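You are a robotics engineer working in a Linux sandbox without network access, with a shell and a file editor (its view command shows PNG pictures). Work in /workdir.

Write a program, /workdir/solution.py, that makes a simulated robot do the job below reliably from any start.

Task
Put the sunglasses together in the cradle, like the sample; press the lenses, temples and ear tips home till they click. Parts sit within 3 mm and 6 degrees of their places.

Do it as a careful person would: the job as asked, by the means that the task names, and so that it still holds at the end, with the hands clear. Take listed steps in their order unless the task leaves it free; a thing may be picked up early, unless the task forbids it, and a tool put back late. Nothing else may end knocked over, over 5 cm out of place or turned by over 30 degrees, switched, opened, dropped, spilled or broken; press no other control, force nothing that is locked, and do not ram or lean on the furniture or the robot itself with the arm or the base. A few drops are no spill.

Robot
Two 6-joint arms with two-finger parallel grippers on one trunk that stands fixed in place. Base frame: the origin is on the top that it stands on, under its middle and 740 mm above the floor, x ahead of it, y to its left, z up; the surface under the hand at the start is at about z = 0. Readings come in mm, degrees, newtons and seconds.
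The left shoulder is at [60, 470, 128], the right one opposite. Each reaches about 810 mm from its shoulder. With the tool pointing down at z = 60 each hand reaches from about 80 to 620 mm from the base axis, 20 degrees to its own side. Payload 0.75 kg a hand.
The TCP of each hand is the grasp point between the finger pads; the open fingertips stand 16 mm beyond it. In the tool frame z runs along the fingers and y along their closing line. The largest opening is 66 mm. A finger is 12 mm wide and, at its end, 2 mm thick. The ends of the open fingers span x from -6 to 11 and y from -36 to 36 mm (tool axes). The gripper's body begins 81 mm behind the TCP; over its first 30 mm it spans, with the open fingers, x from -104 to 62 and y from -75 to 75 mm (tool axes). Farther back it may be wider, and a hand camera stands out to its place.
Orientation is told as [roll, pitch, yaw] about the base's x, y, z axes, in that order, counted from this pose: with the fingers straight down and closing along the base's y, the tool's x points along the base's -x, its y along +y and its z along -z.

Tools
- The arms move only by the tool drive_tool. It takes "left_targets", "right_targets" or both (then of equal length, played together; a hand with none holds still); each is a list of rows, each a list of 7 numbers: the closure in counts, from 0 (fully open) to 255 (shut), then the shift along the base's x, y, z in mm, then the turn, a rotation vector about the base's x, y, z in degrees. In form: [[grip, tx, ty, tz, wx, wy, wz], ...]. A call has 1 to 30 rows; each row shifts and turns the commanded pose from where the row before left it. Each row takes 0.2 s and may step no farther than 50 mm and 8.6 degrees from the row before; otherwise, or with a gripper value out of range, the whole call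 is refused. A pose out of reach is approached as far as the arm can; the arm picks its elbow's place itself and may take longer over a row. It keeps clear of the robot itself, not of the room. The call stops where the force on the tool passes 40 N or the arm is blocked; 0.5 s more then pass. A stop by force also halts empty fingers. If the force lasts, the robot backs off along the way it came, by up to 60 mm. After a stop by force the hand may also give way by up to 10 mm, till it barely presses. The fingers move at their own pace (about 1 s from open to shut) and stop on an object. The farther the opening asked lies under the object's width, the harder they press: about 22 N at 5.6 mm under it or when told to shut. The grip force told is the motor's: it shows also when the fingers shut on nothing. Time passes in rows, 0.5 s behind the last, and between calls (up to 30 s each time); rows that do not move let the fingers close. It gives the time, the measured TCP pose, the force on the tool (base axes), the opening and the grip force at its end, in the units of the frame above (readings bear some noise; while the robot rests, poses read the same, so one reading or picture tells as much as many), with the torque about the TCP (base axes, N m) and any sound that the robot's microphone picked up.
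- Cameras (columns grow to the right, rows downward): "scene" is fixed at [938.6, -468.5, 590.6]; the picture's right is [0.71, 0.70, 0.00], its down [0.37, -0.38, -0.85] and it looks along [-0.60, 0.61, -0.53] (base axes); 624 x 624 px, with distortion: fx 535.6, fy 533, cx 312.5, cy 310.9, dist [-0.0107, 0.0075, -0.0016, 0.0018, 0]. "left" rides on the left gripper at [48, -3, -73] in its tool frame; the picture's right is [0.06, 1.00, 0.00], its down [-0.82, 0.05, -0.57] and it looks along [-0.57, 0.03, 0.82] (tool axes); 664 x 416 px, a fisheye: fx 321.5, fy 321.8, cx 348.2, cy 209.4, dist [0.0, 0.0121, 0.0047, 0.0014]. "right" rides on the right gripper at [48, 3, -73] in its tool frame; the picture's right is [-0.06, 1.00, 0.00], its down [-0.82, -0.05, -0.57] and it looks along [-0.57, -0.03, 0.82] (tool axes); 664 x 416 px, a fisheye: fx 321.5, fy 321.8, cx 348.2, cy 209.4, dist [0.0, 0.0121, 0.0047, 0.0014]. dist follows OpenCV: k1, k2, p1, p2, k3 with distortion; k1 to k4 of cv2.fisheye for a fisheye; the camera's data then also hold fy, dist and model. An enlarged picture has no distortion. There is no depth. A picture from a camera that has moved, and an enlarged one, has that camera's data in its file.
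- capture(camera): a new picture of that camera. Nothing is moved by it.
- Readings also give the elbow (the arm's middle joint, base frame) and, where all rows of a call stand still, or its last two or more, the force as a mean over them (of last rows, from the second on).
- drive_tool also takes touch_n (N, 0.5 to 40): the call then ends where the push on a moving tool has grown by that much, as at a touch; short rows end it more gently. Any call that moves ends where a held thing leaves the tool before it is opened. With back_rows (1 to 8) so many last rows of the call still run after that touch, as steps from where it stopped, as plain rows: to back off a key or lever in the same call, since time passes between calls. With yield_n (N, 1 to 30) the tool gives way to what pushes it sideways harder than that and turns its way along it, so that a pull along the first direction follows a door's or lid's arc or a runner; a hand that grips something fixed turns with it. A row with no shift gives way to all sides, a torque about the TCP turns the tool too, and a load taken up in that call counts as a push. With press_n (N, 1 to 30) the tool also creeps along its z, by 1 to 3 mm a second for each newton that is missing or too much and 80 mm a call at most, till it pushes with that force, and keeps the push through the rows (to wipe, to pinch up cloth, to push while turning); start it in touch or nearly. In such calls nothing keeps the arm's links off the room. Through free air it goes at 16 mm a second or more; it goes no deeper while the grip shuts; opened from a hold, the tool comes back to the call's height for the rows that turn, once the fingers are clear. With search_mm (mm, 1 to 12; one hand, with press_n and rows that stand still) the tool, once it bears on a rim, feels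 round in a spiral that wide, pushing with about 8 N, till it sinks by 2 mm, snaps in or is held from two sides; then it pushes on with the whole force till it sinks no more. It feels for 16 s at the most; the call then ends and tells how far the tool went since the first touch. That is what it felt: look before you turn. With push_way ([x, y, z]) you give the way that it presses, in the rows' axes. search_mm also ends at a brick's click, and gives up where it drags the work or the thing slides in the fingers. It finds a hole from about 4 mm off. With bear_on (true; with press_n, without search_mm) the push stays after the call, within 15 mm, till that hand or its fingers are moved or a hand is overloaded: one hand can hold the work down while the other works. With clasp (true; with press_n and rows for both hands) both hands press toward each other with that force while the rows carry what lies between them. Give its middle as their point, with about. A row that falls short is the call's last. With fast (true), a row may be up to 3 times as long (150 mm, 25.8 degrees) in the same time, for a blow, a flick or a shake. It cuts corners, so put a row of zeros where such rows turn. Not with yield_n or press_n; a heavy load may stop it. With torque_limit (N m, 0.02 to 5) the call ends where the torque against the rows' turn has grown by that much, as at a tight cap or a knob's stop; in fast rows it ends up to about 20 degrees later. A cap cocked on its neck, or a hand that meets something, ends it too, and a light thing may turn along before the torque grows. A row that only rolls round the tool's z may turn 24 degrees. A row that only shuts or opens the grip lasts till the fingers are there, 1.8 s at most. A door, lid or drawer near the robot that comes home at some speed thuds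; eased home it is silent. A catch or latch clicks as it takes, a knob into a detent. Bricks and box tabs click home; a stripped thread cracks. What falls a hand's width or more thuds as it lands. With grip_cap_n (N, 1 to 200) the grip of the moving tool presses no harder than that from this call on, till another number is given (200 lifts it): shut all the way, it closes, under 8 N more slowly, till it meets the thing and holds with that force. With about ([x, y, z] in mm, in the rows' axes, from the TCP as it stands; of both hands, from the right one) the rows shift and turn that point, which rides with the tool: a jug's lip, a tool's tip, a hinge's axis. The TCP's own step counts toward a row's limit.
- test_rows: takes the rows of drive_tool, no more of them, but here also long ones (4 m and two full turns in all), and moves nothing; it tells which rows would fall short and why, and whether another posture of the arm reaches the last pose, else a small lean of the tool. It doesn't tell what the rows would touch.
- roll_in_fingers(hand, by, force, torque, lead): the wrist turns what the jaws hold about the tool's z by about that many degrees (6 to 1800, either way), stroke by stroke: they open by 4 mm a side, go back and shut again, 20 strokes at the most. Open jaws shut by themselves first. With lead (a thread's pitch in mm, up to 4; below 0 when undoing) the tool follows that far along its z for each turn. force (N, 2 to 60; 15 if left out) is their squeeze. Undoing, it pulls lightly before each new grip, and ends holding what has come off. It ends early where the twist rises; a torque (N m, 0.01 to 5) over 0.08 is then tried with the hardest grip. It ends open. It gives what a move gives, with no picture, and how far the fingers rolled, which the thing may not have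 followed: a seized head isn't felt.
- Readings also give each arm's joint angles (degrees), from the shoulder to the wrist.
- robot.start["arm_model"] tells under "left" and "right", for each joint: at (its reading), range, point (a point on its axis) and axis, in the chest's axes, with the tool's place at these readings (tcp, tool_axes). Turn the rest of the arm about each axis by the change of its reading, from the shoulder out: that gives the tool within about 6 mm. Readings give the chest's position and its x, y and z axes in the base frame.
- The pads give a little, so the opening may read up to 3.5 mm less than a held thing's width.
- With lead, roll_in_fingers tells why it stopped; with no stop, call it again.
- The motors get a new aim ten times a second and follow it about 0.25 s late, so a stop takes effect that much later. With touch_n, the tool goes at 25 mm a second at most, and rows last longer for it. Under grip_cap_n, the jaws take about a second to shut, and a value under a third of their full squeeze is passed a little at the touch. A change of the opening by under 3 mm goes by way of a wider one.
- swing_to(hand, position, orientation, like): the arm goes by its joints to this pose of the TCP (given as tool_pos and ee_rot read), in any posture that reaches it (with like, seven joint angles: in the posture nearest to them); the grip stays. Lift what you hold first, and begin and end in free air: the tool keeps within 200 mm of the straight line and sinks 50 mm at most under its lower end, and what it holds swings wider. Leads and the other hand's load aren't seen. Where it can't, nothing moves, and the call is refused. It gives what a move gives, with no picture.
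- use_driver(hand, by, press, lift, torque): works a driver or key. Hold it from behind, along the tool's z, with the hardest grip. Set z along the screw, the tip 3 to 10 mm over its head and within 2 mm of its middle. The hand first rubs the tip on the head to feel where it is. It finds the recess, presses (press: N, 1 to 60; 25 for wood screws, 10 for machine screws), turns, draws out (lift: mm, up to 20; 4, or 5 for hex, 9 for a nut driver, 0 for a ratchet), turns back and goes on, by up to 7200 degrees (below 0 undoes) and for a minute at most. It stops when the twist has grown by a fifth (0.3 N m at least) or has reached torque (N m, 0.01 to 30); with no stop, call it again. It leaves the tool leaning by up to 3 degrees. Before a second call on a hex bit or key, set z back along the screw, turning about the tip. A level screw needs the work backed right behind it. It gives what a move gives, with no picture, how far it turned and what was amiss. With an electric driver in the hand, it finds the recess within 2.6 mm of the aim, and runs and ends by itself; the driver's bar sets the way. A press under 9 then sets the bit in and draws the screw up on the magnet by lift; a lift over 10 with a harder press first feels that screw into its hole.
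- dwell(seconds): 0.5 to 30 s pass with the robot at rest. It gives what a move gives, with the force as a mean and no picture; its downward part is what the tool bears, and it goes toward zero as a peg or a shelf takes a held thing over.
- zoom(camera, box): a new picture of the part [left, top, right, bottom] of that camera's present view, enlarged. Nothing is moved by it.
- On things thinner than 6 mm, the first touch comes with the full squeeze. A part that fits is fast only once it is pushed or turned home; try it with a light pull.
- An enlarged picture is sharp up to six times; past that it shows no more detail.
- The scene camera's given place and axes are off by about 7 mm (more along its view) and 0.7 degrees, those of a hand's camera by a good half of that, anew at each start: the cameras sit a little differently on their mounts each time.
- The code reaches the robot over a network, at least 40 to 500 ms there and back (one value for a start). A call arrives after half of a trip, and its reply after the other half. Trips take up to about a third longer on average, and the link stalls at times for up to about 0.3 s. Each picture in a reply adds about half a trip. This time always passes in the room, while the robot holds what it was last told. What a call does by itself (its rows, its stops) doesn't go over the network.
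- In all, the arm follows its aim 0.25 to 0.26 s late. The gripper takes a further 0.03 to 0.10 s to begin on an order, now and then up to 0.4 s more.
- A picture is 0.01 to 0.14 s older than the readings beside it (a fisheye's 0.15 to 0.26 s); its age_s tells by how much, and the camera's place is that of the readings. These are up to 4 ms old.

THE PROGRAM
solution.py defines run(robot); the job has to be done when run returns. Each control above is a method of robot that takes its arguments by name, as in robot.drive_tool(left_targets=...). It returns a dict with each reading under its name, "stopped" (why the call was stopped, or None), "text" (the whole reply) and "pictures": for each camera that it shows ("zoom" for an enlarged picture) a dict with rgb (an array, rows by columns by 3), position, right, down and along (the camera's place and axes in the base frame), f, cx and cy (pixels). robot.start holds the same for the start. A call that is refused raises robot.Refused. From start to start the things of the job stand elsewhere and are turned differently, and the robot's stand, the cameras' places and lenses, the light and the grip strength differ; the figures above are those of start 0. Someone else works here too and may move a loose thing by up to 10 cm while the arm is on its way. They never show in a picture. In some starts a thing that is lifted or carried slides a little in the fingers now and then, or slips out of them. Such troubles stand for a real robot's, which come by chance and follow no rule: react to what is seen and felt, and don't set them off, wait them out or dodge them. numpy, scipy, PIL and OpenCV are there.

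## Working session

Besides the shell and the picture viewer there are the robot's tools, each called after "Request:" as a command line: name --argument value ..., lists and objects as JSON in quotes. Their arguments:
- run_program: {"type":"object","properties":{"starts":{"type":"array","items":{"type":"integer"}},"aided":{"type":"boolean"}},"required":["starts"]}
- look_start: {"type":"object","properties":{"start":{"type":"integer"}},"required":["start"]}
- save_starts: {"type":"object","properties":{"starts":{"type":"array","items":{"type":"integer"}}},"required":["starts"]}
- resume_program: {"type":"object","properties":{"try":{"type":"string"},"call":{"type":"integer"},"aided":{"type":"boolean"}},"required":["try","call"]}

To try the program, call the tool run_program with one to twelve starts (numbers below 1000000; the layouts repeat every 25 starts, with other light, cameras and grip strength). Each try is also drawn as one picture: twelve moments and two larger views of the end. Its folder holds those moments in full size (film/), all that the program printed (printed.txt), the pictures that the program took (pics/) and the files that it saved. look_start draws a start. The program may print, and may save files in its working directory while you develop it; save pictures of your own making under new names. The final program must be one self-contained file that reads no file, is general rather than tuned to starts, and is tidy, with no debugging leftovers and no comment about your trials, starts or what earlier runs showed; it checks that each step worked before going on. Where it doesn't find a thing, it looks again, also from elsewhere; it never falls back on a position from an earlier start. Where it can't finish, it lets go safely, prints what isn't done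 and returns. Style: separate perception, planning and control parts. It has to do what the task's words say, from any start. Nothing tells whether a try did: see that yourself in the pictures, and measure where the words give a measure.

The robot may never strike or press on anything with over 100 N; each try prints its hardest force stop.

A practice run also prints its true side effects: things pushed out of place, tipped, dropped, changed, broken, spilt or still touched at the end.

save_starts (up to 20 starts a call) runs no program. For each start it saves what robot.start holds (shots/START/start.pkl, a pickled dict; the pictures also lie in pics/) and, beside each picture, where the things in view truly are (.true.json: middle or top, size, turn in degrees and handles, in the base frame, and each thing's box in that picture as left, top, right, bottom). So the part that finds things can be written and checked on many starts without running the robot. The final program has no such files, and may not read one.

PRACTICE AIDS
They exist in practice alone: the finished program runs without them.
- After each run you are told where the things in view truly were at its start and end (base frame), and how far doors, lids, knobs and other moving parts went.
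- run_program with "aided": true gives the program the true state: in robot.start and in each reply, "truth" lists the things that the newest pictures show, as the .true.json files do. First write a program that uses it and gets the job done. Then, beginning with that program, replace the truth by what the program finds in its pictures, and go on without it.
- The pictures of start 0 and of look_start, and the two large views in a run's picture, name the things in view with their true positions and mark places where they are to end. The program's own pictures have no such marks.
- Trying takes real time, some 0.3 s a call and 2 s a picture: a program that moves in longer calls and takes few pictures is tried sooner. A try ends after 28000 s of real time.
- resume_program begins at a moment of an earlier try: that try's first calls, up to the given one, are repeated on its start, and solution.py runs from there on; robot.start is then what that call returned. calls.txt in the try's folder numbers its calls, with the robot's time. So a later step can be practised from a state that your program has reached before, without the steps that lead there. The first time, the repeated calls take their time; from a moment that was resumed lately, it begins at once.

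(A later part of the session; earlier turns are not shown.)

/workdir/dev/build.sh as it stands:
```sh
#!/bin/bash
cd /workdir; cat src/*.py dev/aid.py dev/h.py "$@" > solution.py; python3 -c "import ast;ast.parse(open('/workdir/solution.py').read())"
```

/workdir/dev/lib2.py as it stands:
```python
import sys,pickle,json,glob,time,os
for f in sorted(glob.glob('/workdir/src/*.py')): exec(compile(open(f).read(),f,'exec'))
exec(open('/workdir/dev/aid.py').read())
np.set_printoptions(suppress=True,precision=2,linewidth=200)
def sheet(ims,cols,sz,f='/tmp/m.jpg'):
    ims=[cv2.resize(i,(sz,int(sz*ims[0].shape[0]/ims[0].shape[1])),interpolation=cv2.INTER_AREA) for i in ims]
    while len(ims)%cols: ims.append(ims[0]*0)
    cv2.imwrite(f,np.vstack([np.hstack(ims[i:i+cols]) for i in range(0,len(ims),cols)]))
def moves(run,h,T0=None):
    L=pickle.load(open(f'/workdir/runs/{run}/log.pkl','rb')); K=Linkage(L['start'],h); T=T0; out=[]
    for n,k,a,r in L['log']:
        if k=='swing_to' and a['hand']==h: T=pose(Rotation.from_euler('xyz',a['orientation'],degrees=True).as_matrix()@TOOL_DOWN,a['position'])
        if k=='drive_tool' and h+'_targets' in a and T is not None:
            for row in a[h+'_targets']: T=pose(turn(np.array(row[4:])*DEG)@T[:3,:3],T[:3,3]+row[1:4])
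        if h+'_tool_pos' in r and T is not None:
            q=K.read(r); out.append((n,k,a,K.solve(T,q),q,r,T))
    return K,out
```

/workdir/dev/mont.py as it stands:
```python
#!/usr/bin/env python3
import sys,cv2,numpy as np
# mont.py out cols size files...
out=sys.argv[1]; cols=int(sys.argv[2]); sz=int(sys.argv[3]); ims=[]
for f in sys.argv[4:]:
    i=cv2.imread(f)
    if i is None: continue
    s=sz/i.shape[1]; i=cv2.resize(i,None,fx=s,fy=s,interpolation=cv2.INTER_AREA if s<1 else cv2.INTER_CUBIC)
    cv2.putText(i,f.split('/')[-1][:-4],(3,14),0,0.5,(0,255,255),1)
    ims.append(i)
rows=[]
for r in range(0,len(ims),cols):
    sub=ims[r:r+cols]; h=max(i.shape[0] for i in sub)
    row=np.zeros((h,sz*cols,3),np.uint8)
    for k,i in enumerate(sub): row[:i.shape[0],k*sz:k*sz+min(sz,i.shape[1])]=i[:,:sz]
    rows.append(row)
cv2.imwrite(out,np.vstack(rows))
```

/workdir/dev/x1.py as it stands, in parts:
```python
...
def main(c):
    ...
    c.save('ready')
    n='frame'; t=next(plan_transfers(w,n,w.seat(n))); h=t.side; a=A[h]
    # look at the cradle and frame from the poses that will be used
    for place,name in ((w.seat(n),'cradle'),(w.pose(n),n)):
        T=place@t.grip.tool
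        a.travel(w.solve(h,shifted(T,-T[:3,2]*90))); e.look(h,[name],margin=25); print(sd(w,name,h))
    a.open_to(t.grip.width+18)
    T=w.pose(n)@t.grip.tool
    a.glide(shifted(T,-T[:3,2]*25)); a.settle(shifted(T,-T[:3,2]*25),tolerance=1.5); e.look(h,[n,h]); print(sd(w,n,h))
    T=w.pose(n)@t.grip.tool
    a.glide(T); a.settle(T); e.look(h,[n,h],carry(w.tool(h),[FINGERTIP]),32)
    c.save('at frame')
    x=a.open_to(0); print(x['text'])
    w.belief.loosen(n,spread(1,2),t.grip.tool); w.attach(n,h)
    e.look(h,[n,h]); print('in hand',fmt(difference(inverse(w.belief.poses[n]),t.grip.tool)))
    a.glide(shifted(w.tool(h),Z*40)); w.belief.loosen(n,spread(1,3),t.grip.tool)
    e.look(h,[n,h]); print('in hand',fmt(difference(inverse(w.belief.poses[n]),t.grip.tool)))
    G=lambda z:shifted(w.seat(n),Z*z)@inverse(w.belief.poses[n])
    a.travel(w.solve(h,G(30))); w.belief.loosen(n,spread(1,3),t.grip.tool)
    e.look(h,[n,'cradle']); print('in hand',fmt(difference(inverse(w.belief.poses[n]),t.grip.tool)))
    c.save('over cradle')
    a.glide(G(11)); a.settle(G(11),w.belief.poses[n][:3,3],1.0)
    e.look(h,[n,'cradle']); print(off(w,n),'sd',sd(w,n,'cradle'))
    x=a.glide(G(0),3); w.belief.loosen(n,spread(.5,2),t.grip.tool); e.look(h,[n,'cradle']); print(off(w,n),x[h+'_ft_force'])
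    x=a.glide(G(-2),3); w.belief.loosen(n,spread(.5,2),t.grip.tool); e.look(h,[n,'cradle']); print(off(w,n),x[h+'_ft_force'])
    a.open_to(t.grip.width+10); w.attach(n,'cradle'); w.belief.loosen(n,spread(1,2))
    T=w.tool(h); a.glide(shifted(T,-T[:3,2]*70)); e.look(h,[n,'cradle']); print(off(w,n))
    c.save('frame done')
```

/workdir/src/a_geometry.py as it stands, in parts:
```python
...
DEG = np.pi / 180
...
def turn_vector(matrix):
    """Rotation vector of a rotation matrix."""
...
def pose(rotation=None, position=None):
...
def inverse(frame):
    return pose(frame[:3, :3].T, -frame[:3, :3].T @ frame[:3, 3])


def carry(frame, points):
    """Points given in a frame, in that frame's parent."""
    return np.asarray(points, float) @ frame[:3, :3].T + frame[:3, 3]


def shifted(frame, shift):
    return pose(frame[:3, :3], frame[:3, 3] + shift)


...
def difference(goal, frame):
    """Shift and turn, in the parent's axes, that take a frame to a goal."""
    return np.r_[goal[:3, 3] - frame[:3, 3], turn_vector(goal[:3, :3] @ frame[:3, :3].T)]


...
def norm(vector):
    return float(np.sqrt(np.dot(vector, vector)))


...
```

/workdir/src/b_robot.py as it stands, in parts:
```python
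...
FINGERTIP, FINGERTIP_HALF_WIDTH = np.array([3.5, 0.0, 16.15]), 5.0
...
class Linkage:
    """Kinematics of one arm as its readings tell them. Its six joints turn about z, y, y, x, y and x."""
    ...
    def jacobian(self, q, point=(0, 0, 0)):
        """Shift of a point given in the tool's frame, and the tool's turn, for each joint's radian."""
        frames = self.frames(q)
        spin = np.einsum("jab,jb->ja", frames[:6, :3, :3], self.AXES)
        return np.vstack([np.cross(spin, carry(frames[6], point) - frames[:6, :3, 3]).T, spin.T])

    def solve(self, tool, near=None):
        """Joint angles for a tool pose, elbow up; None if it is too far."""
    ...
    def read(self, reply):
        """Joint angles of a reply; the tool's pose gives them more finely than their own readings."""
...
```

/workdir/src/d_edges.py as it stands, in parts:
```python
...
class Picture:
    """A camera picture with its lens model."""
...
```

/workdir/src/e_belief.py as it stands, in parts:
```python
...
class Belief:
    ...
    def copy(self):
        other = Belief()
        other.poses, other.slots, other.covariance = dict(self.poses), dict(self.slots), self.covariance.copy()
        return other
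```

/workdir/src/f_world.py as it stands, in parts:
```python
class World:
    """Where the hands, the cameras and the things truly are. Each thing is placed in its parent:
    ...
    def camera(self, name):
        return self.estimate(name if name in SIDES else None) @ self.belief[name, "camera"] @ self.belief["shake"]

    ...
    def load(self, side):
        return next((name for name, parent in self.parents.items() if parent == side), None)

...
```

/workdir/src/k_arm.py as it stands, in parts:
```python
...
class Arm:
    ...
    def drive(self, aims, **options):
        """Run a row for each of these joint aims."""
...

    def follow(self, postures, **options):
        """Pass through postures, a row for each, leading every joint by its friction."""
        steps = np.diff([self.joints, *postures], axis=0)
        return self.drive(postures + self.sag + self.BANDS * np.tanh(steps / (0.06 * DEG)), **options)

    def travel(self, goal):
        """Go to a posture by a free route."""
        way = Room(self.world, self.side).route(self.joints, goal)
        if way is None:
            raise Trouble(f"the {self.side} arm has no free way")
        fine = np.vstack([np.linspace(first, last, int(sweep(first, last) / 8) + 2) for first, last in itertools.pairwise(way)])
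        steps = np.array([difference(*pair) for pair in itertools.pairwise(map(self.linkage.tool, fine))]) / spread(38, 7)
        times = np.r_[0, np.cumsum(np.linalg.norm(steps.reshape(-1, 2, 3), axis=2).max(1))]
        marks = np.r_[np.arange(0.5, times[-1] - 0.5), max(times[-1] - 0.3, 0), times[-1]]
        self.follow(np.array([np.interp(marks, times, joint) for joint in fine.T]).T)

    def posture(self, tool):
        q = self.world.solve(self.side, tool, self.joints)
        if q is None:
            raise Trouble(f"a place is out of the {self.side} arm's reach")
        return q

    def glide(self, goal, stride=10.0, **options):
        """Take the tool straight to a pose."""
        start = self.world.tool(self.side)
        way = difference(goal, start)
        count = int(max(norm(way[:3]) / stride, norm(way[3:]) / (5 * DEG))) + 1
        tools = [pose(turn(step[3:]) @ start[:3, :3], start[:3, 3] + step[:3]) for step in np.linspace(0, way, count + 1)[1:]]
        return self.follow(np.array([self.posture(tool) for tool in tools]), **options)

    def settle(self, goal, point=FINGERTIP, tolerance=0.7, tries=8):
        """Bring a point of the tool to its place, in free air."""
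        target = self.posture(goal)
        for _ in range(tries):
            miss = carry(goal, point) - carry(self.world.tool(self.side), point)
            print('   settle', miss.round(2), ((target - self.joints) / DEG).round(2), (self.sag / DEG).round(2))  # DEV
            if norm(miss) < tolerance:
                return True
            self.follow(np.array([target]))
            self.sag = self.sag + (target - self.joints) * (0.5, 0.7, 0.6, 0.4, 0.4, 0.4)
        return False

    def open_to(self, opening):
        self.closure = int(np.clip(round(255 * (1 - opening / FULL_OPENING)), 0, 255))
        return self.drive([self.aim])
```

View /tmp/p.png

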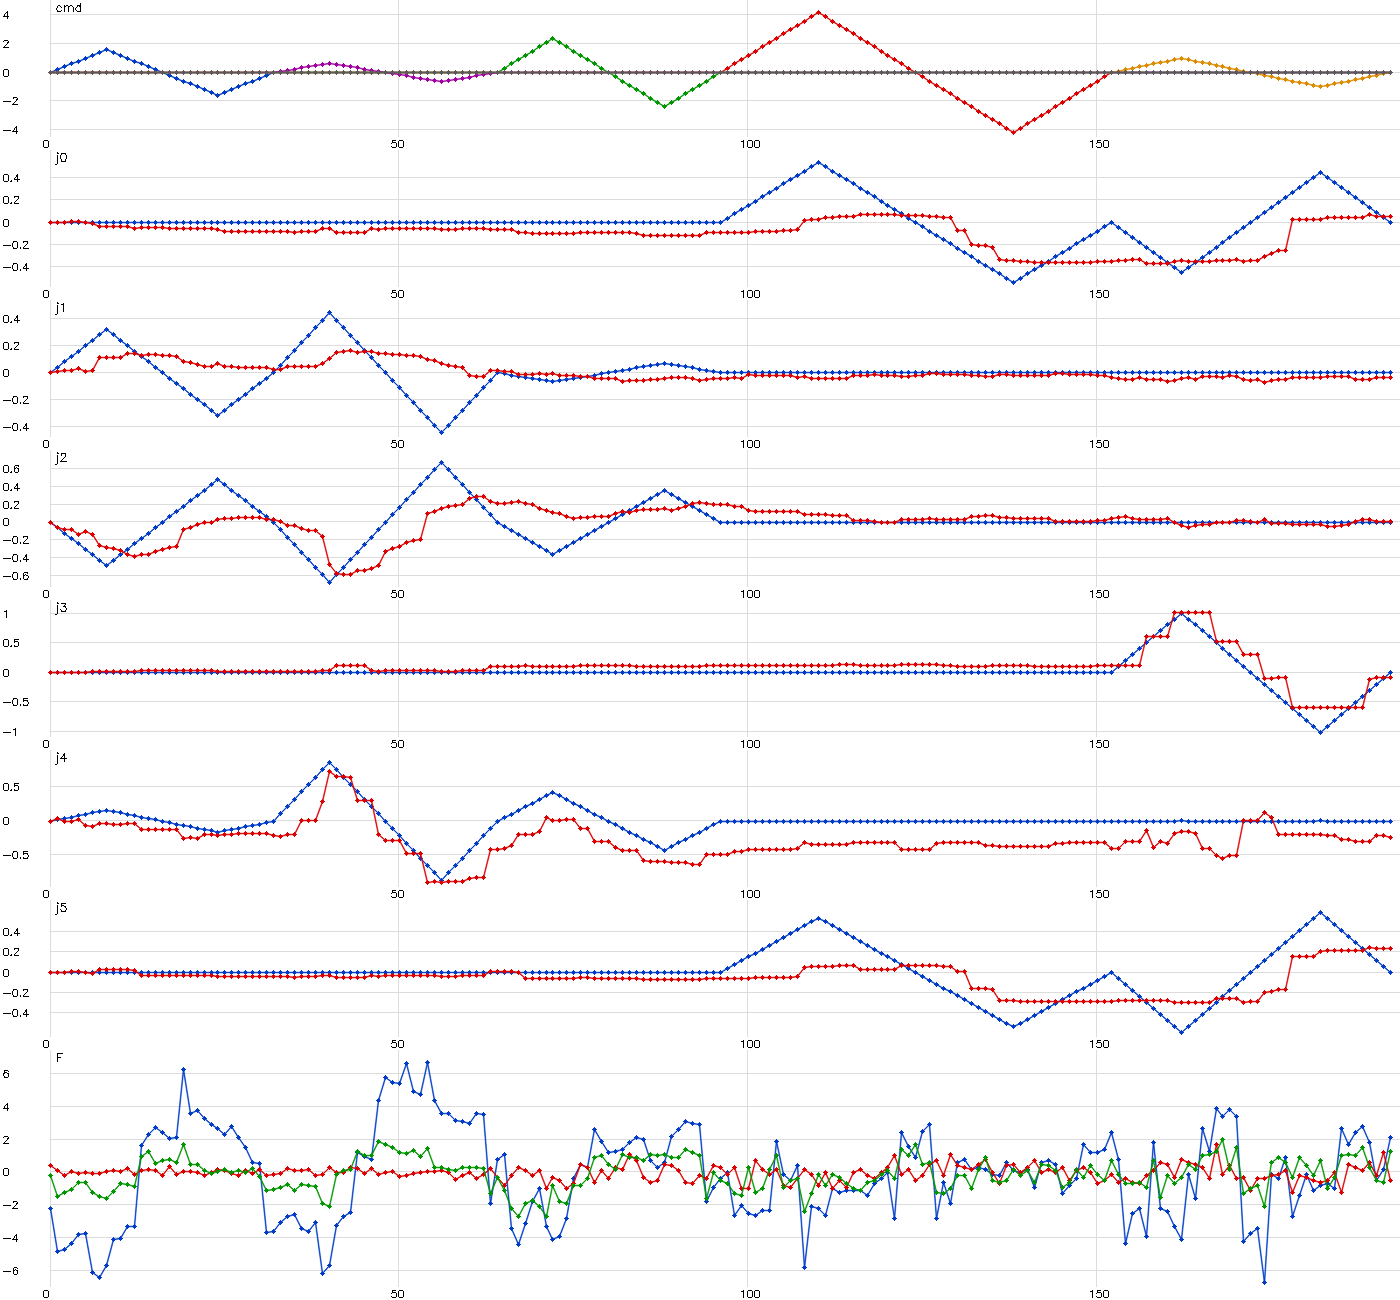

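```bash
cd /workdir
python3 - <<'E'
s=open('src/k_arm.py').read()
a=s.index("    def follow("); b=s.index("    def travel(")
s=s[:a]+'''    def follow(self, postures, **options):
        """Pass through postures, a row for each, leading every joint by its friction."""
        leads = [(self.aim - self.joints - self.sag).clip(-self.BANDS, self.BANDS)]
        for step in np.diff([self.joints, *postures], axis=0):
            leads.append((leads[-1] + 4 * step).clip(-self.BANDS, self.BANDS))
        return self.drive(postures + self.sag + leads[1:], **options)

    def shift(self, steps, **options):
        """Shift the commanded pose, a row for each step. Without a turn the wrist keeps steady."""
        tool = self.linkage.tool(self.aim)
        return self.drive([self.linkage.solve(shifted(tool, way), self.aim) for way in np.cumsum(steps, axis=0)], **options)

    def nudge(self, way, point):
        """Move a point of the tool by a few mm, in free air."""
        before, chance = self.joints, np.random.default_rng(0)
        slack = (self.aim - before - self.sag).clip(-self.BANDS, self.BANDS)
        to_joints, to_point = np.linalg.inv(self.linkage.jacobian(self.aim))[:, :3], self.linkage.jacobian(before, point)[:3]
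        best, noise = np.zeros(3), 0.7 * np.vstack([np.eye(3), -np.eye(3)])[:, None]
        for size in (5, 1.5, 0.5):
            steps = best + chance.normal(0, size, (600, 3))
            pulls = slack + (steps + noise) @ to_joints.T
            misses = (pulls - pulls.clip(-0.9 * self.BANDS, 0.9 * self.BANDS)) @ to_point.T - way
            best = steps[((misses ** 2).mean(0) + 0.004 * steps ** 2).sum(1).argmin()]
        self.shift([best])
        slack, moved_by = self.aim - self.joints - self.sag, self.joints - before
        self.sag = self.sag + 0.6 * (slack - np.where(abs(moved_by) > 0.1 * DEG, np.sign(moved_by) * self.BANDS, slack.clip(-self.BANDS, self.BANDS)))
        return best

'''+s[b:]
a=s.index("    def settle("); b=s.index("    def open_to(")
s=s[:a]+'''    def settle(self, goal, point=FINGERTIP, tolerance=0.7, tries=8):
        """Bring a point of the tool to its place, in free air."""
        self.glide(goal)
        self.sag = self.sag + self.posture(goal) - self.joints
        for _ in range(tries):
            miss = carry(goal, point) - carry(self.world.tool(self.side), point)
            print('   settle', miss.round(2), ((self.aim - self.joints - self.sag) / DEG).round(2), (self.sag / DEG).round(2))  # DEV
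            if norm(miss / tolerance) < 1:
                return True
            print('      step', self.nudge(miss, point))
        return False

'''+s[b:]
open('src/k_arm.py','w').write(s)
s=open('dev/x1.py').read()
s=s.replace("a.glide(shifted(T,-T[:3,2]*25)); a.settle","a.settle").replace("a.glide(T); a.settle","a.settle").replace("a.glide(G(11)); a.settle","a.settle")
s=s.replace("print(x['text'])","print(x[h+'_gripper_width'])")
open('dev/x1.py','w').write(s)
E
dev/build.sh dev/x1.py
```

```text
(no output)
```

Request:
run_program --starts '[19]' --aided true

```text
start 19: the program ran to its end; ended at 46 s after 48 calls; force stops 0; side effects: none; picture: runs/012_start19/film.png
truly, at the start (base frame, mm): frame cradle middle [277.0, -45.0, 11.0], turned -163.0 degrees; sunglasses frame middle [443.0, -30.0, 7.0], turned 112.0 degrees; left tinted lens middle [305.0, -211.0, 19.0], turned 96.0 degrees; right tinted lens middle [315.0, -299.0, 19.0], turned 96.0 degrees; left temple middle [346.0, 231.0, 62.0], turned 83.0 degrees; right temple middle [355.0, 309.0, 62.0], turned 83.0 degrees; ear tip middle [438.0, 220.0, 41.0], turned 83.0 degrees; ear tip middle [447.0, 299.0, 41.0], turned 83.0 degrees; job tray middle [395.0, 265.0, 14.0], turned 83.0 degrees; job tray middle [266.0, -260.0, 8.0], turned 96.0 degrees; mounted sample middle [117.0, 160.0, 90.0], turned 116.0 degrees
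truly, at the end (base frame, mm): frame cradle middle [277.0, -45.0, 11.0], turned -163.0 degrees; sunglasses frame middle [276.0, -42.0, 24.0], turned -163.0 degrees; left tinted lens middle [305.0, -211.0, 19.0], turned 96.0 degrees; right tinted lens middle [315.0, -299.0, 19.0], turned 96.0 degrees; left temple middle [346.0, 231.0, 62.0], turned 83.0 degrees; right temple middle [355.0, 309.0, 62.0], turned 83.0 degrees; ear tip middle [438.0, 220.0, 41.0], turned 83.0 degrees; ear tip middle [447.0, 299.0, 41.0], turned 83.0 degrees; job tray middle [266.0, -260.0, 8.0], turned 96.0 degrees; mounted sample middle [117.0, 160.0, 90.0], turned 116.0 degrees; job tray middle [395.0, 265.0, 14.0], turned 83.0 degrees
2.6   1.64  0.34] [ 0.2  0.  -1. ]
[0.42 0.28 0.69] [0.5 0.6 0.2]
   settle [0.65 1.25 3.04] [-0.25  0.57  0.43 -0.12 -0.06  0.35] [ 0.   -0.94 -0.92  0.12  0.33  0.12]
      step [3.   3.87 7.84]
   settle [0.08 1.13 0.68] [-0.13  0.6  -0.57 -0.11  0.13  0.42] [ 0.   -0.89 -1.13  0.12  0.44  0.22]
  [28] look right: frame 1.00 n325 [-0.31 -0.52  1.29] [-0.1 -0.4 -0. ]; right 0.93 n122 [-0.3  -0.07  0.4 ] [-0.1  0.7 -0.2]
[0.22 0.18 0.42] [0.3 0.4 0.2]
   settle [-1.03 -1.72 -1.27] [-0.25  0.57  0.43  0.12 -0.06  0.35] [ 0.02 -1.3  -0.1  -0.09 -0.22 -0.25]
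      step [1.46 0.76 3.31]
   settle [ 0.44 -0.09 -0.44] [-0.26  0.62 -0.5   0.13  0.13  0.35] [ 0.   -1.23 -0.21 -0.08 -0.1  -0.25]
  [31] look right: frame 0.92 n277 [0.   0.96 0.25] [ 0.3 -0.5 -0.2]; right 0.89 n244 [-0.03  0.24  0.01] [-0.3  0.2 -0.2]
CHECKPOINT at frame 31
16.3
  [33] look right: frame 0.97 n328 [-0.43  0.03 -0.43] [-0.3 -0.2  0. ]; right 0.88 n145 [ 0.19  0.06 -0.  ] [ 0.1  0.3 -0.1]
in hand [ 0.73 -0.24  1.18] [ 0.9  0.6 -0.4]
  [35] look right: frame 0.98 n334 [-0.02 -0.07 -0.11] [ 0.1 -0.  -0.1]; right 0.90 n144 [ 0.16  0.04 -0.01] [ 0.1  0.2 -0.1]
in hand [ 0.77 -0.24  1.26] [ 0.8  0.5 -0.3]
  [37] look right: frame 0.93 n334 [-0.14 -0.12  0.13] [-0.2 -0.4 -0.1]; cradle 0.03! n110 [-0.02 -0.14  0.23] [0. 0. 0.]
in hand [ 1.02 -0.38  1.61] [ 1.   0.9 -0.1]
CHECKPOINT over cradle 37
   settle [ 1.36  0.98 -1.62] [ 0.25  0.57  0.43 -0.12 -0.06  0.35] [-0.11 -0.89 -0.5  -0.05 -0.17  0.01]
      step [7.02 1.81 2.51]
   settle [1.28 0.78 1.71] [-0.27  0.57 -0.61 -0.06  0.17 -0.2 ] [-0.15 -0.88 -0.78 -0.05 -0.    0.01]
      step [-1.7   2.52  2.06]
   settle [ 0.48 -0.74  0.23] [ 0.02  0.52 -0.45 -0.07  0.11  0.11] [-0.15 -0.96 -0.81 -0.05  0.08  0.01]
  [41] look right: frame 0.97 n321 [ 0.12  0.02 -0.24] [-0.   0.4  0.1]; cradle 0.12! n33 [ 0.14  0.13 -0.19] [-0.1  0.  -0.1]
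[ 0.31 -0.82 10.57] [ 0.6 -0.3  0.4] sd [0.34 0.35 0.65] [0.4 0.4 0.2]
  [43] look right: frame 0.95 n310 [ 0.33 -0.22  1.76] [-0.2 -1.2 -0.1]; cradle 0.22! n46 [ 0.58  0.26 -0.44] [-0.2  0.1 -0.1]
[-0.64 -1.74  8.06] [-0.3 -1.4 -0.2] [1.8, 3.6, 8.4]
  [45] look right: frame 0.96 n315 [ 0.13 -0.29  1.96] [-0.3 -1.5 -0.2]; cradle 0.67 n88 [ 0.76  1.19 -2.26] [-0.1 -0.2 -0. ]
[-1.27 -3.28  9.84] [-0.5 -1.3 -0.3] [3.7, 4.6, 7.3]
  [48] look right: frame 0.98 n266 [ 2.53 -0.47 -0.33] [-8.2  0.8 -0.2]; cradle 0.91 n115 [0.66 0.68 2.14] [ 0.   0.  -0.1]
[-0.21 -4.63  5.95] [-8.8  0.  -0.5]
CHECKPOINT frame done 48
```

```bash
cd /workdir; cat runs/012_start19/printed.txt | head -50; python3 dev/mont.py /tmp/m.jpg 5 300 runs/012_start19/ov_*.jpg
```

```text
/workdir/runs/012_start19 True
  [7] look left: left 0.46! n197 [1.74 6.45 7.71] [-0.2  0.1  0.1]
  [9] look left: left 0.73 n260 [ 7.61  1.19 -4.47] [0.1 0.3 0. ]
  [11] look left: left 0.64 n282 [ 0.44 -0.04 -0.28] [-0.   0.1 -0.1]
  [16] look right: right 0.77 n191 [-1.32  0.24  1.16] [ 0.2  0.1 -0. ]
  [18] look right: right 0.79 n238 [ 0.02  0.03 -0.24] [ 0.   0.3 -0. ]
  [20] look right: right 1.00 n306 [ 0.46  0.11 -0.2 ] [ 0.2 -0.1  0.2]
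['cradle', 'sample', 'frame', 'lens tray', 'left lens', 'right lens', 'temple tray', 'left temple', 'right temple', 'left ear tip', 'right ear tip']
CHECKPOINT ready 20
  [22] look right: cradle 1.00 n181 [ 2.1  -9.91  2.03] [-2.  -1.3 -3. ]
[0.46 0.31 0.7 ] [0.7 0.5 0.2]
  [24] look right: frame 0.99 n314 [-2.6   1.64  0.34] [ 0.2  0.  -1. ]
[0.42 0.28 0.69] [0.5 0.6 0.2]
   settle [0.65 1.25 3.04] [-0.25  0.57  0.43 -0.12 -0.06  0.35] [ 0.   -0.94 -0.92  0.12  0.33  0.12]
      step [3.   3.87 7.84]
   settle [0.08 1.13 0.68] [-0.13  0.6  -0.57 -0.11  0.13  0.42] [ 0.   -0.89 -1.13  0.12  0.44  0.22]
  [28] look right: frame 1.00 n325 [-0.31 -0.52  1.29] [-0.1 -0.4 -0. ]; right 0.93 n122 [-0.3  -0.07  0.4 ] [-0.1  0.7 -0.2]
[0.22 0.18 0.42] [0.3 0.4 0.2]
   settle [-1.03 -1.72 -1.27] [-0.25  0.57  0.43  0.12 -0.06  0.35] [ 0.02 -1.3  -0.1  -0.09 -0.22 -0.25]
      step [1.46 0.76 3.31]
   settle [ 0.44 -0.09 -0.44] [-0.26  0.62 -0.5   0.13  0.13  0.35] [ 0.   -1.23 -0.21 -0.08 -0.1  -0.25]
  [31] look right: frame 0.92 n277 [0.   0.96 0.25] [ 0.3 -0.5 -0.2]; right 0.89 n244 [-0.03  0.24  0.01] [-0.3  0.2 -0.2]
CHECKPOINT at frame 31
16.3
  [33] look right: frame 0.97 n328 [-0.43  0.03 -0.43] [-0.3 -0.2  0. ]; right 0.88 n145 [ 0.19  0.06 -0.  ] [ 0.1  0.3 -0.1]
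in hand [ 0.73 -0.24  1.18] [ 0.9  0.6 -0.4]
  [35] look right: frame 0.98 n334 [-0.02 -0.07 -0.11] [ 0.1 -0.  -0.1]; right 0.90 n144 [ 0.16  0.04 -0.01] [ 0.1  0.2 -0.1]
in hand [ 0.77 -0.24  1.26] [ 0.8  0.5 -0.3]
  [37] look right: frame 0.93 n334 [-0.14 -0.12  0.13] [-0.2 -0.4 -0.1]; cradle 0.03! n110 [-0.02 -0.14  0.23] [0. 0. 0.]
in hand [ 1.02 -0.38  1.61] [ 1.   0.9 -0.1]
CHECKPOINT over cradle 37
   settle [ 1.36  0.98 -1.62] [ 0.25  0.57  0.43 -0.12 -0.06  0.35] [-0.11 -0.89 -0.5  -0.05 -0.17  0.01]
      step [7.02 1.81 2.51]
   settle [1.28 0.78 1.71] [-0.27  0.57 -0.61 -0.06  0.17 -0.2 ] [-0.15 -0.88 -0.78 -0.05 -0.    0.01]
      step [-1.7   2.52  2.06]
   settle [ 0.48 -0.74  0.23] [ 0.02  0.52 -0.45 -0.07  0.11  0.11] [-0.15 -0.96 -0.81 -0.05  0.08  0.01]
  [41] look right: frame 0.97 n321 [ 0.12  0.02 -0.24] [-0.   0.4  0.1]; cradle 0.12! n33 [ 0.14  0.13 -0.19] [-0.1  0.  -0.1]
[ 0.31 -0.82 10.57] [ 0.6 -0.3  0.4] sd [0.34 0.35 0.65] [0.4 0.4 0.2]
  [43] look right: frame 0.95 n310 [ 0.33 -0.22  1.76] [-0.2 -1.2 -0.1]; cradle 0.22! n46 [ 0.58  0.26 -0.44] [-0.2  0.1 -0.1]
[-0.64 -1.74  8.06] [-0.3 -1.4 -0.2] [1.8, 3.6, 8.4]
  [45] look right: frame 0.96 n315 [ 0.13 -0.29  1.96] [-0.3 -1.5 -0.2]; cradle 0.67 n88 [ 0.76  1.19 -2.26] [-0.1 -0.2 -0. ]
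[-1.27 -3.28  9.84] [-0.5 -1.3 -0.3] [3.7, 4.6, 7.3]
  [48] look right: frame 0.98 n266 [ 2.53 -0.47 -0.33] [-8.2  0.8 -0.2]; cradle 0.91 n115 [0.66 0.68 2.14] [ 0.   0.  -0.1]
[-0.21 -4.63  5.95] [-8.8  0.  -0.5]
CHECKPOINT frame done 48
```

View /tmp/m.jpg

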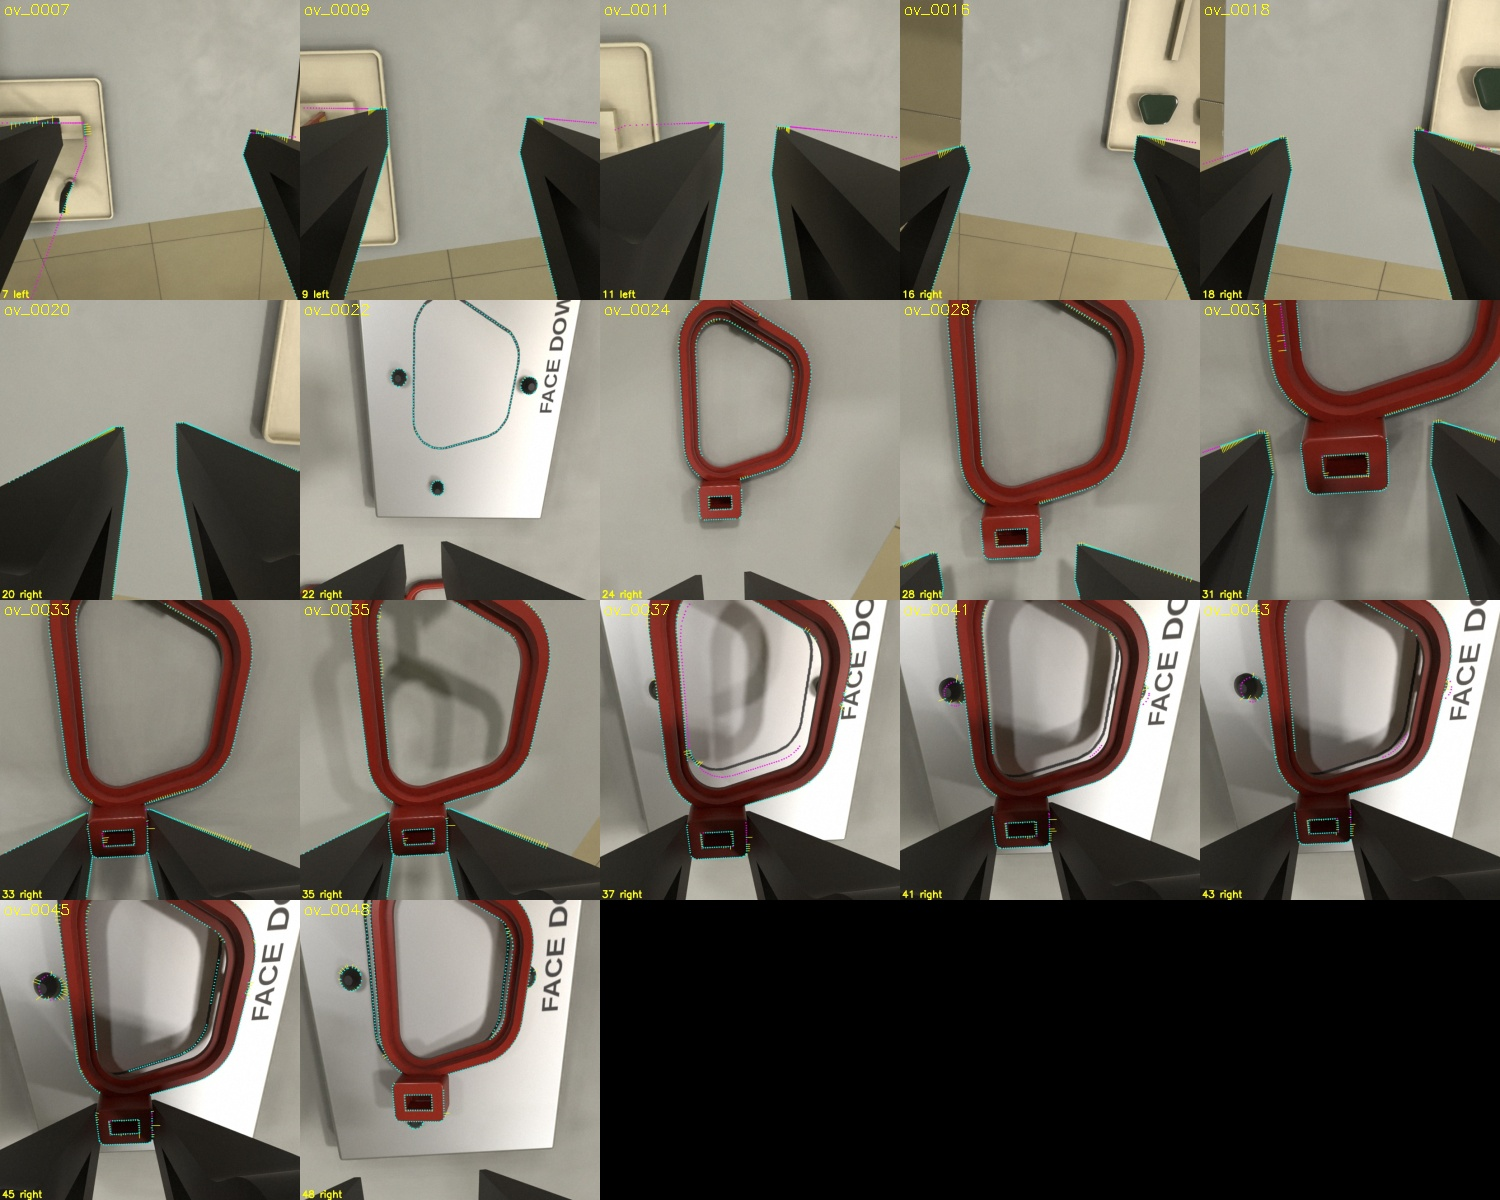

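```bash
cd /workdir; cat >> dev/lib2.py <<'E'
def set_state(w,s):
    w.belief.poses,w.belief.slots,w.belief.covariance,w.parents,w.joints,w.openings=dict(s['poses']),{k:v for k,v in s['slots'].items() if k in s['poses']},s['cov'].copy(),dict(s['parents']),dict(s['joints']),dict(s['openings'])
def fmt(d): return f'{d[:3].round(2)} {(d[3:]/DEG).round(2)}'
def load_run(run):
    d=glob.glob(f'/workdir/runs/{run}*')[0]; L=pickle.load(open(d+'/log.pkl','rb')); L['dir']=d
    files={}
    for f in sorted(glob.glob(d+'/pics/*.json')):
        j=json.load(open(f)); files.setdefault((tuple(j['position']),j['f'],j['cx'],j.get('age_s')),f[:-5]+'.png')
    L['P']={n:(files.get((tuple(p['position']),p['f'],p['cx'],p.get('age_s'))),p) for n,c,p in L['pics']}
    return L
def pic_of(L,n):
    f,p=L['P'][n]; return Picture(dict(p,rgb=cv2.imread(f)[:,:,::-1]))
E
cat > /tmp/a2.py <<'E'
exec(open('/workdir/dev/lib2.py').read())
L=load_run('012'); w=World(L['start']); S={s['n']:s for s in L['studies']}
q22=S[22]['state']['joints']; ref=None
for n,s in S.items():
    if n<22: continue
    set_state(w,s['state']); w.joints=dict(q22); w.belief.poses['shake']=pose()
    M=inverse(w.camera('right').pose)@w.pose('cradle')
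    if n==24: ref=M
    if ref is not None: print(n,fmt(difference(inverse(ref)@M,pose())),'off',np.array([turn_vector(w.belief.poses['right',j])@a for j,a in enumerate(Linkage.AXES)])/DEG,fmt(difference(w.belief.poses['right',0],pose())),'cradle',w.pose('cradle')[:3,3],s['state']['joints']['right']/DEG)
print(q22['right']/DEG)
E
python3 /tmp/a2.py
```

```text
24 [0. 0. 0.] [0. 0. 0.] off [ 0.54 -0.    0.02 -2.33  0.26 -2.03] [-1.01 -0.02  0.  ] [-0.01 -0.03  0.54] cradle [277.11 -45.    14.  ] [ 41.94  42.22  48.25   2.41  89.64 112.3 ]
28 [-0.01  0.03  0.02] [ 0.02  0.02 -0.01] off [ 0.79 -0.    0.03 -2.31  0.23 -2.06] [1.12 0.06 0.  ] [-0.01 -0.03  0.79] cradle [277.31 -43.93  14.  ] [ 41.79  44.04  56.97   2.27  79.94 113.23]
31 [-0.06 -0.01  0.49] [ 0.34 -0.48 -0.05] off [ 0.77 -0.02  0.14 -2.36 -0.3  -2.29] [-0.49 -1.2   0.18] [0.08 0.06 0.77] cradle [277.35 -43.4   14.  ] [ 41.69  45.19  59.39   2.76  75.89 113.74]
33 [-0.11 -0.01  0.1 ] [ 0.12 -0.03 -0.03] off [ 0.57 -0.03  0.15 -2.09  0.22 -2.91] [0.57 1.54 0.04] [ 0.03 -0.02  0.57] cradle [277.56 -43.71  14.  ] [ 41.68  45.32  59.2    2.78  76.22 113.74]
35 [-0.11 -0.01  0.12] [ 0.18 -0.04 -0.03] off [ 0.57 -0.03  0.17 -2.05  0.22 -2.94] [0.67 1.49 0.05] [ 0.03 -0.02  0.57] cradle [277.57 -43.66  14.  ] [ 41.65  43.62  55.9    2.87  81.88 113.83]
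37 [-0.12 -0.01  0.12] [ 0.22 -0.05 -0.03] off [ 0.56 -0.03  0.17 -2.01  0.23 -2.96] [0.75 1.44 0.05] [ 0.03 -0.03  0.56] cradle [277.56 -43.62  14.  ] [56.34 38.02 64.95  0.91 77.43 42.72]
41 [-0.12 -0.01  0.12] [ 0.22 -0.05 -0.03] off [ 0.56 -0.03  0.17 -2.01  0.23 -2.96] [0.75 1.44 0.05] [ 0.03 -0.03  0.56] cradle [277.56 -43.62  14.  ] [56.6  39.6  64.99  0.51 75.96 42.84]
43 [-0.12 -0.01  0.12] [ 0.22 -0.05 -0.04] off [ 0.56 -0.03  0.17 -2.01  0.23 -2.96] [0.75 1.44 0.05] [ 0.03 -0.03  0.56] cradle [277.56 -43.62  14.  ] [56.37 39.64 65.73  0.89 74.68 43.02]
45 [-0.12 -0.01  0.12] [ 0.22 -0.05 -0.04] off [ 0.56 -0.03  0.17 -2.01  0.23 -2.96] [0.75 1.44 0.05] [ 0.03 -0.03  0.56] cradle [277.56 -43.62  14.  ] [56.76 38.67 67.51 -0.08 72.65 43.59]
48 [ 0.29  0.37 -1.65] [-0.03 -0.03  0.03] off [ 0.8  -0.08 -0.04 -2.27  0.58 -2.46] [ 1.61  1.31 -0.04] [0.1  0.01 0.8 ] cradle [276.99 -44.17  14.  ] [56.93 36.01 59.98 -0.1  83.17 43.62]
[56.41 36.03 56.52 -0.07 88.01 39.41]
```

```bash
cd /workdir; python3 - <<'E'
exec(open('/workdir/dev/lib2.py').read())
L=load_run('012')
print([l[3].keys() for l in L['log'] if l[1]=='zoom'][0])
P=pickle.load(open('dev/p2.pkl','rb')); print(type(P), P if not isinstance(P,dict) else {k:v for k,v in P.items() if 'f' in str(k)[:3]})
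E
grep -n -i -A8 "def finger" dev/shapes1.py; python3 dev/mont.py /tmp/m.jpg 2 664 runs/012_start19/ov_0011.jpg runs/012_start19/ov_0020.jpg; cat dev/ba.py | head -90
```

```text
dict_keys(['stopped', '1.75 times; it has an f, cx and cy of its own', 'truth'])
<class 'dict'> {'lf': np.float64(1.2), 'fz2': np.float64(14.247228751407734), 'fx0': np.float64(-1.469319411793754), 'fx1': np.float64(8.470029983374152), 'fy0': np.float64(-0.141485233235815), 'fy1': np.float64(2.8560849751858215), 'fz0': 16, 'fz1': np.float64(16.295505725058174), 'fbx0': np.float64(-21.85400554979589), 'fbx1': np.float64(29.412890410025433), 'fby0': np.float64(5.599260927282803), 'fby1': np.float64(28.882285947294417), 'fox0': np.float64(-20.0), 'fox1': np.float64(18.40778089810394), 'fy0b': np.float64(-0.03647140488287784), 'fby0b': np.float64(3.0)}
34:def fingers(p,w):
35-    v=np.array([(p['fx0'],p['fy0'],p['fz0']),(p['fx1'],p['fy0b'],p['fz1']),(p['fx0'],p['fy1'],p['fz2']),(p['fx1'],p['fy1'],p['fz1']+p['fz2']-p['fz0']),(p['fbx0'],p['fby0'],-40),(p['fbx1'],p['fby0'],-40),(p['fox0'],p['fby1'],-40),(p['fox1'],p['fby1'],-40)])+Y*w/2
36-    return [(v,BLACK),(v*[1,-1,1],BLACK)]
exec(open('/workdir/dev/lib1.py').read())
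import os
p=dict(P0)
if os.path.exists('/workdir/dev/p2.pkl'): p.update(pickle.load(open('/workdir/dev/p2.pkl','rb')))
def mkB(d): b=Belief(); b.__dict__=d; return b
ALL=pickle.load(open('/tmp/ba.pkl','rb')); S={}
for s,(B0,B,views) in ALL.items():
    L=pickle.load(open(f'/workdir/runs/008_start{s}/log.pkl','rb'))
    S[s]=dict(B0=mkB(B0),B=mkB(B),LK={h:Linkage(L['start'],h) for h in SIDES},f=np.zeros(2),V=[dict(d=L['pics'][i],key=k,z=np.zeros(6),i=i,s=s) for i,k,_ in views])
FIX={'fz0','p3y','by'}
def mk(kind,p,w): return fingers(p,w) if kind=='fingers' else globals()[kind](p)
def step(reach,kinds=None,verbose=False):
    free=[k for k in p if k not in FIX]; n=len(free); off={}
    for s,D in S.items(): off[s]=n; n+=len(D['B'].covariance)+2
    H=np.zeros((n,n)); g=np.zeros(n); m=len(free); sp=np.array([8. if k[:2] in('fb','fo') else 2. for k in free]); H[:m,:m]=np.diag(1/sp**2); g[:m]=np.array([P0[k]-p[k] for k in free])/sp**2; cache={}; back=[]; st={}
    for s,D in S.items():
        B,B0=D['B'],D['B0']; N=len(B.covariance); sl=slice(off[s],off[s]+N+2); e=np.zeros(N)
        for k,T in B.poses.items(): dM=inverse(T)@B0.poses[k]; e[B.slots[k]]=np.r_[dM[:3,3],turn_vector(dM[:3,:3])]
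        W=np.r_[1/np.diag(B0.covariance),1/.01**2,1/.01**2]; H[sl,sl]+=np.diag(W); g[sl]+=W*np.r_[e,-D['f']]
        for v in D['V']:
            d=v['d']; h=d['h']; kind=v['key'][0]; pic=Picture(d); pic.focal=pic.focal*(1+D['f'][SIDES.index(h)]); ck=(kind,d['w'] if kind=='fingers' else 0)
            if ck not in cache:
                sh=Shape(mk(kind,p,d['w'])); cache[ck]=(sh,np.array([(np.vstack([a for a,_ in mk(kind,{**p,k:p[k]+1e-4},d['w'])])-sh.points)/1e-4 for k in free]))
            sh,dV=cache[ck]; C=B[h,'camera']; fi=(Shape(fingers(p,d['w'])),inverse(C.pose))
            E=C.inverse() if kind=='fingers' else (tool_est(B,D['LK'][h],d['q'])@C).inverse()@B[v['key']]
            M=nudged(E.pose,v['z']); o=Outline(pic,[(sh,M)]+([] if kind=='fingers' else [fi]),4); v.update(o=o,M=M,pic=None,f=pic.focal)
            if len(o.points)<10: continue
            R=reach.get(kind[:4],3); U,nn,J=o.seen(pic,M); r,ok=find_edges(pic,U,nn,o.colours,np.full(len(U),float(R)))
            v['sup']=(ok&(abs(r)<1.2)).mean(); st.setdefault(kind[:4],[]).append((v['sup'],np.median(abs(r[ok])) if ok.any() else 9))
            w=ok/(1+(2*r/R)**2)**2/(R/3)**2*(R>4 or v['sup']>.5)
            A=np.einsum('knc,nc->nk',dV[:,o.ends[:,0]]*(1-o.share)+dV[:,o.ends[:,1]]*o.share,J[:,:3]); F=np.zeros((len(U),2)); F[:,SIDES.index(h)]=((U-pic.centre)*nn).sum(1)
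            G=np.c_[A,J@E.slopes,F]; idx=np.r_[np.arange(m),np.arange(off[s],off[s]+N+2)]
            ad=adjoint(inverse(M))*(spread(.02,.01) if kind=='fingers' else spread(.1,.06)); Pz=np.linalg.inv(ad@ad.T)
            Hz=np.linalg.inv(J.T@(J*w[:,None])+Pz); Bz=G.T@(J*w[:,None]); gz=J.T@(w*r)-Pz@v['z']
            H[np.ix_(idx,idx)]+=G.T@(G*w[:,None])-Bz@Hz@Bz.T; g[idx]+=G.T@(w*r)-Bz@Hz@gz; back.append((v,idx,Hz@gz,Hz@Bz.T))
    x=np.linalg.solve(H,g)
    for k,a in zip(free,x): p[k]+=a
    for s,D in S.items():
        B=D['B']; y=x[off[s]:]; B.poses={k:nudged(T,y[B.slots[k]]) for k,T in B.poses.items()}; D['f']+=y[len(B.covariance):][:2]
    for v,idx,a,b in back: v['z']=v['z']+a-b@x[idx]
    print({k:np.median(a,0).round(2).tolist() for k,a in st.items()})
    if verbose:
        sd=np.sqrt(np.diag(np.linalg.inv(H))); print(', '.join(f'{k}={p[k]:.2f}'+(f'(±{a:.1f})' if a>.15 else '') for k,a in zip(free,sd)))
        for s,D in S.items():
            for j,h in enumerate(SIDES):
                dM=inverse(D['B0'].poses[h,'camera'])@D['B'].poses[h,'camera']
                print(s,h,'cam',dM[:3,3],turn_vector(dM[:3,:3])/DEG,'f%',round(D['f'][j]*100,2),'dq',np.array([turn_vector(D['B'].poses[h,k][:3,:3])@Linkage.AXES[k] for k in range(6)])/DEG,'base',D['B'].poses[h,0][:3,3],turn_vector(D['B'].poses[h,0][:3,:3])[:2]/DEG,'len',round(D['B'].poses[h,2][2,3],1),round(D['B'].poses[h,3][0,3],1))
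def show(sel,cols=3,sz=600,mag=5):
    ims=[]
    for v in sel: pic=Picture(v['d']); pic.focal=v['f']; ims.append(draw(bgr(pic),pic,v['o'],v['M'],mag=mag))
    sheet(ims,cols,sz)
def views(kind): return [v for D in S.values() for v in D['V'] if v['key'][0].startswith(kind)]
def save():
    pickle.dump(p,open('/workdir/dev/p2.pkl','wb')); pickle.dump({s:(D['B0'].__dict__,D['B'].__dict__,ALL[s][2]) for s,D in S.items()},open('/tmp/ba.pkl','wb'))
```

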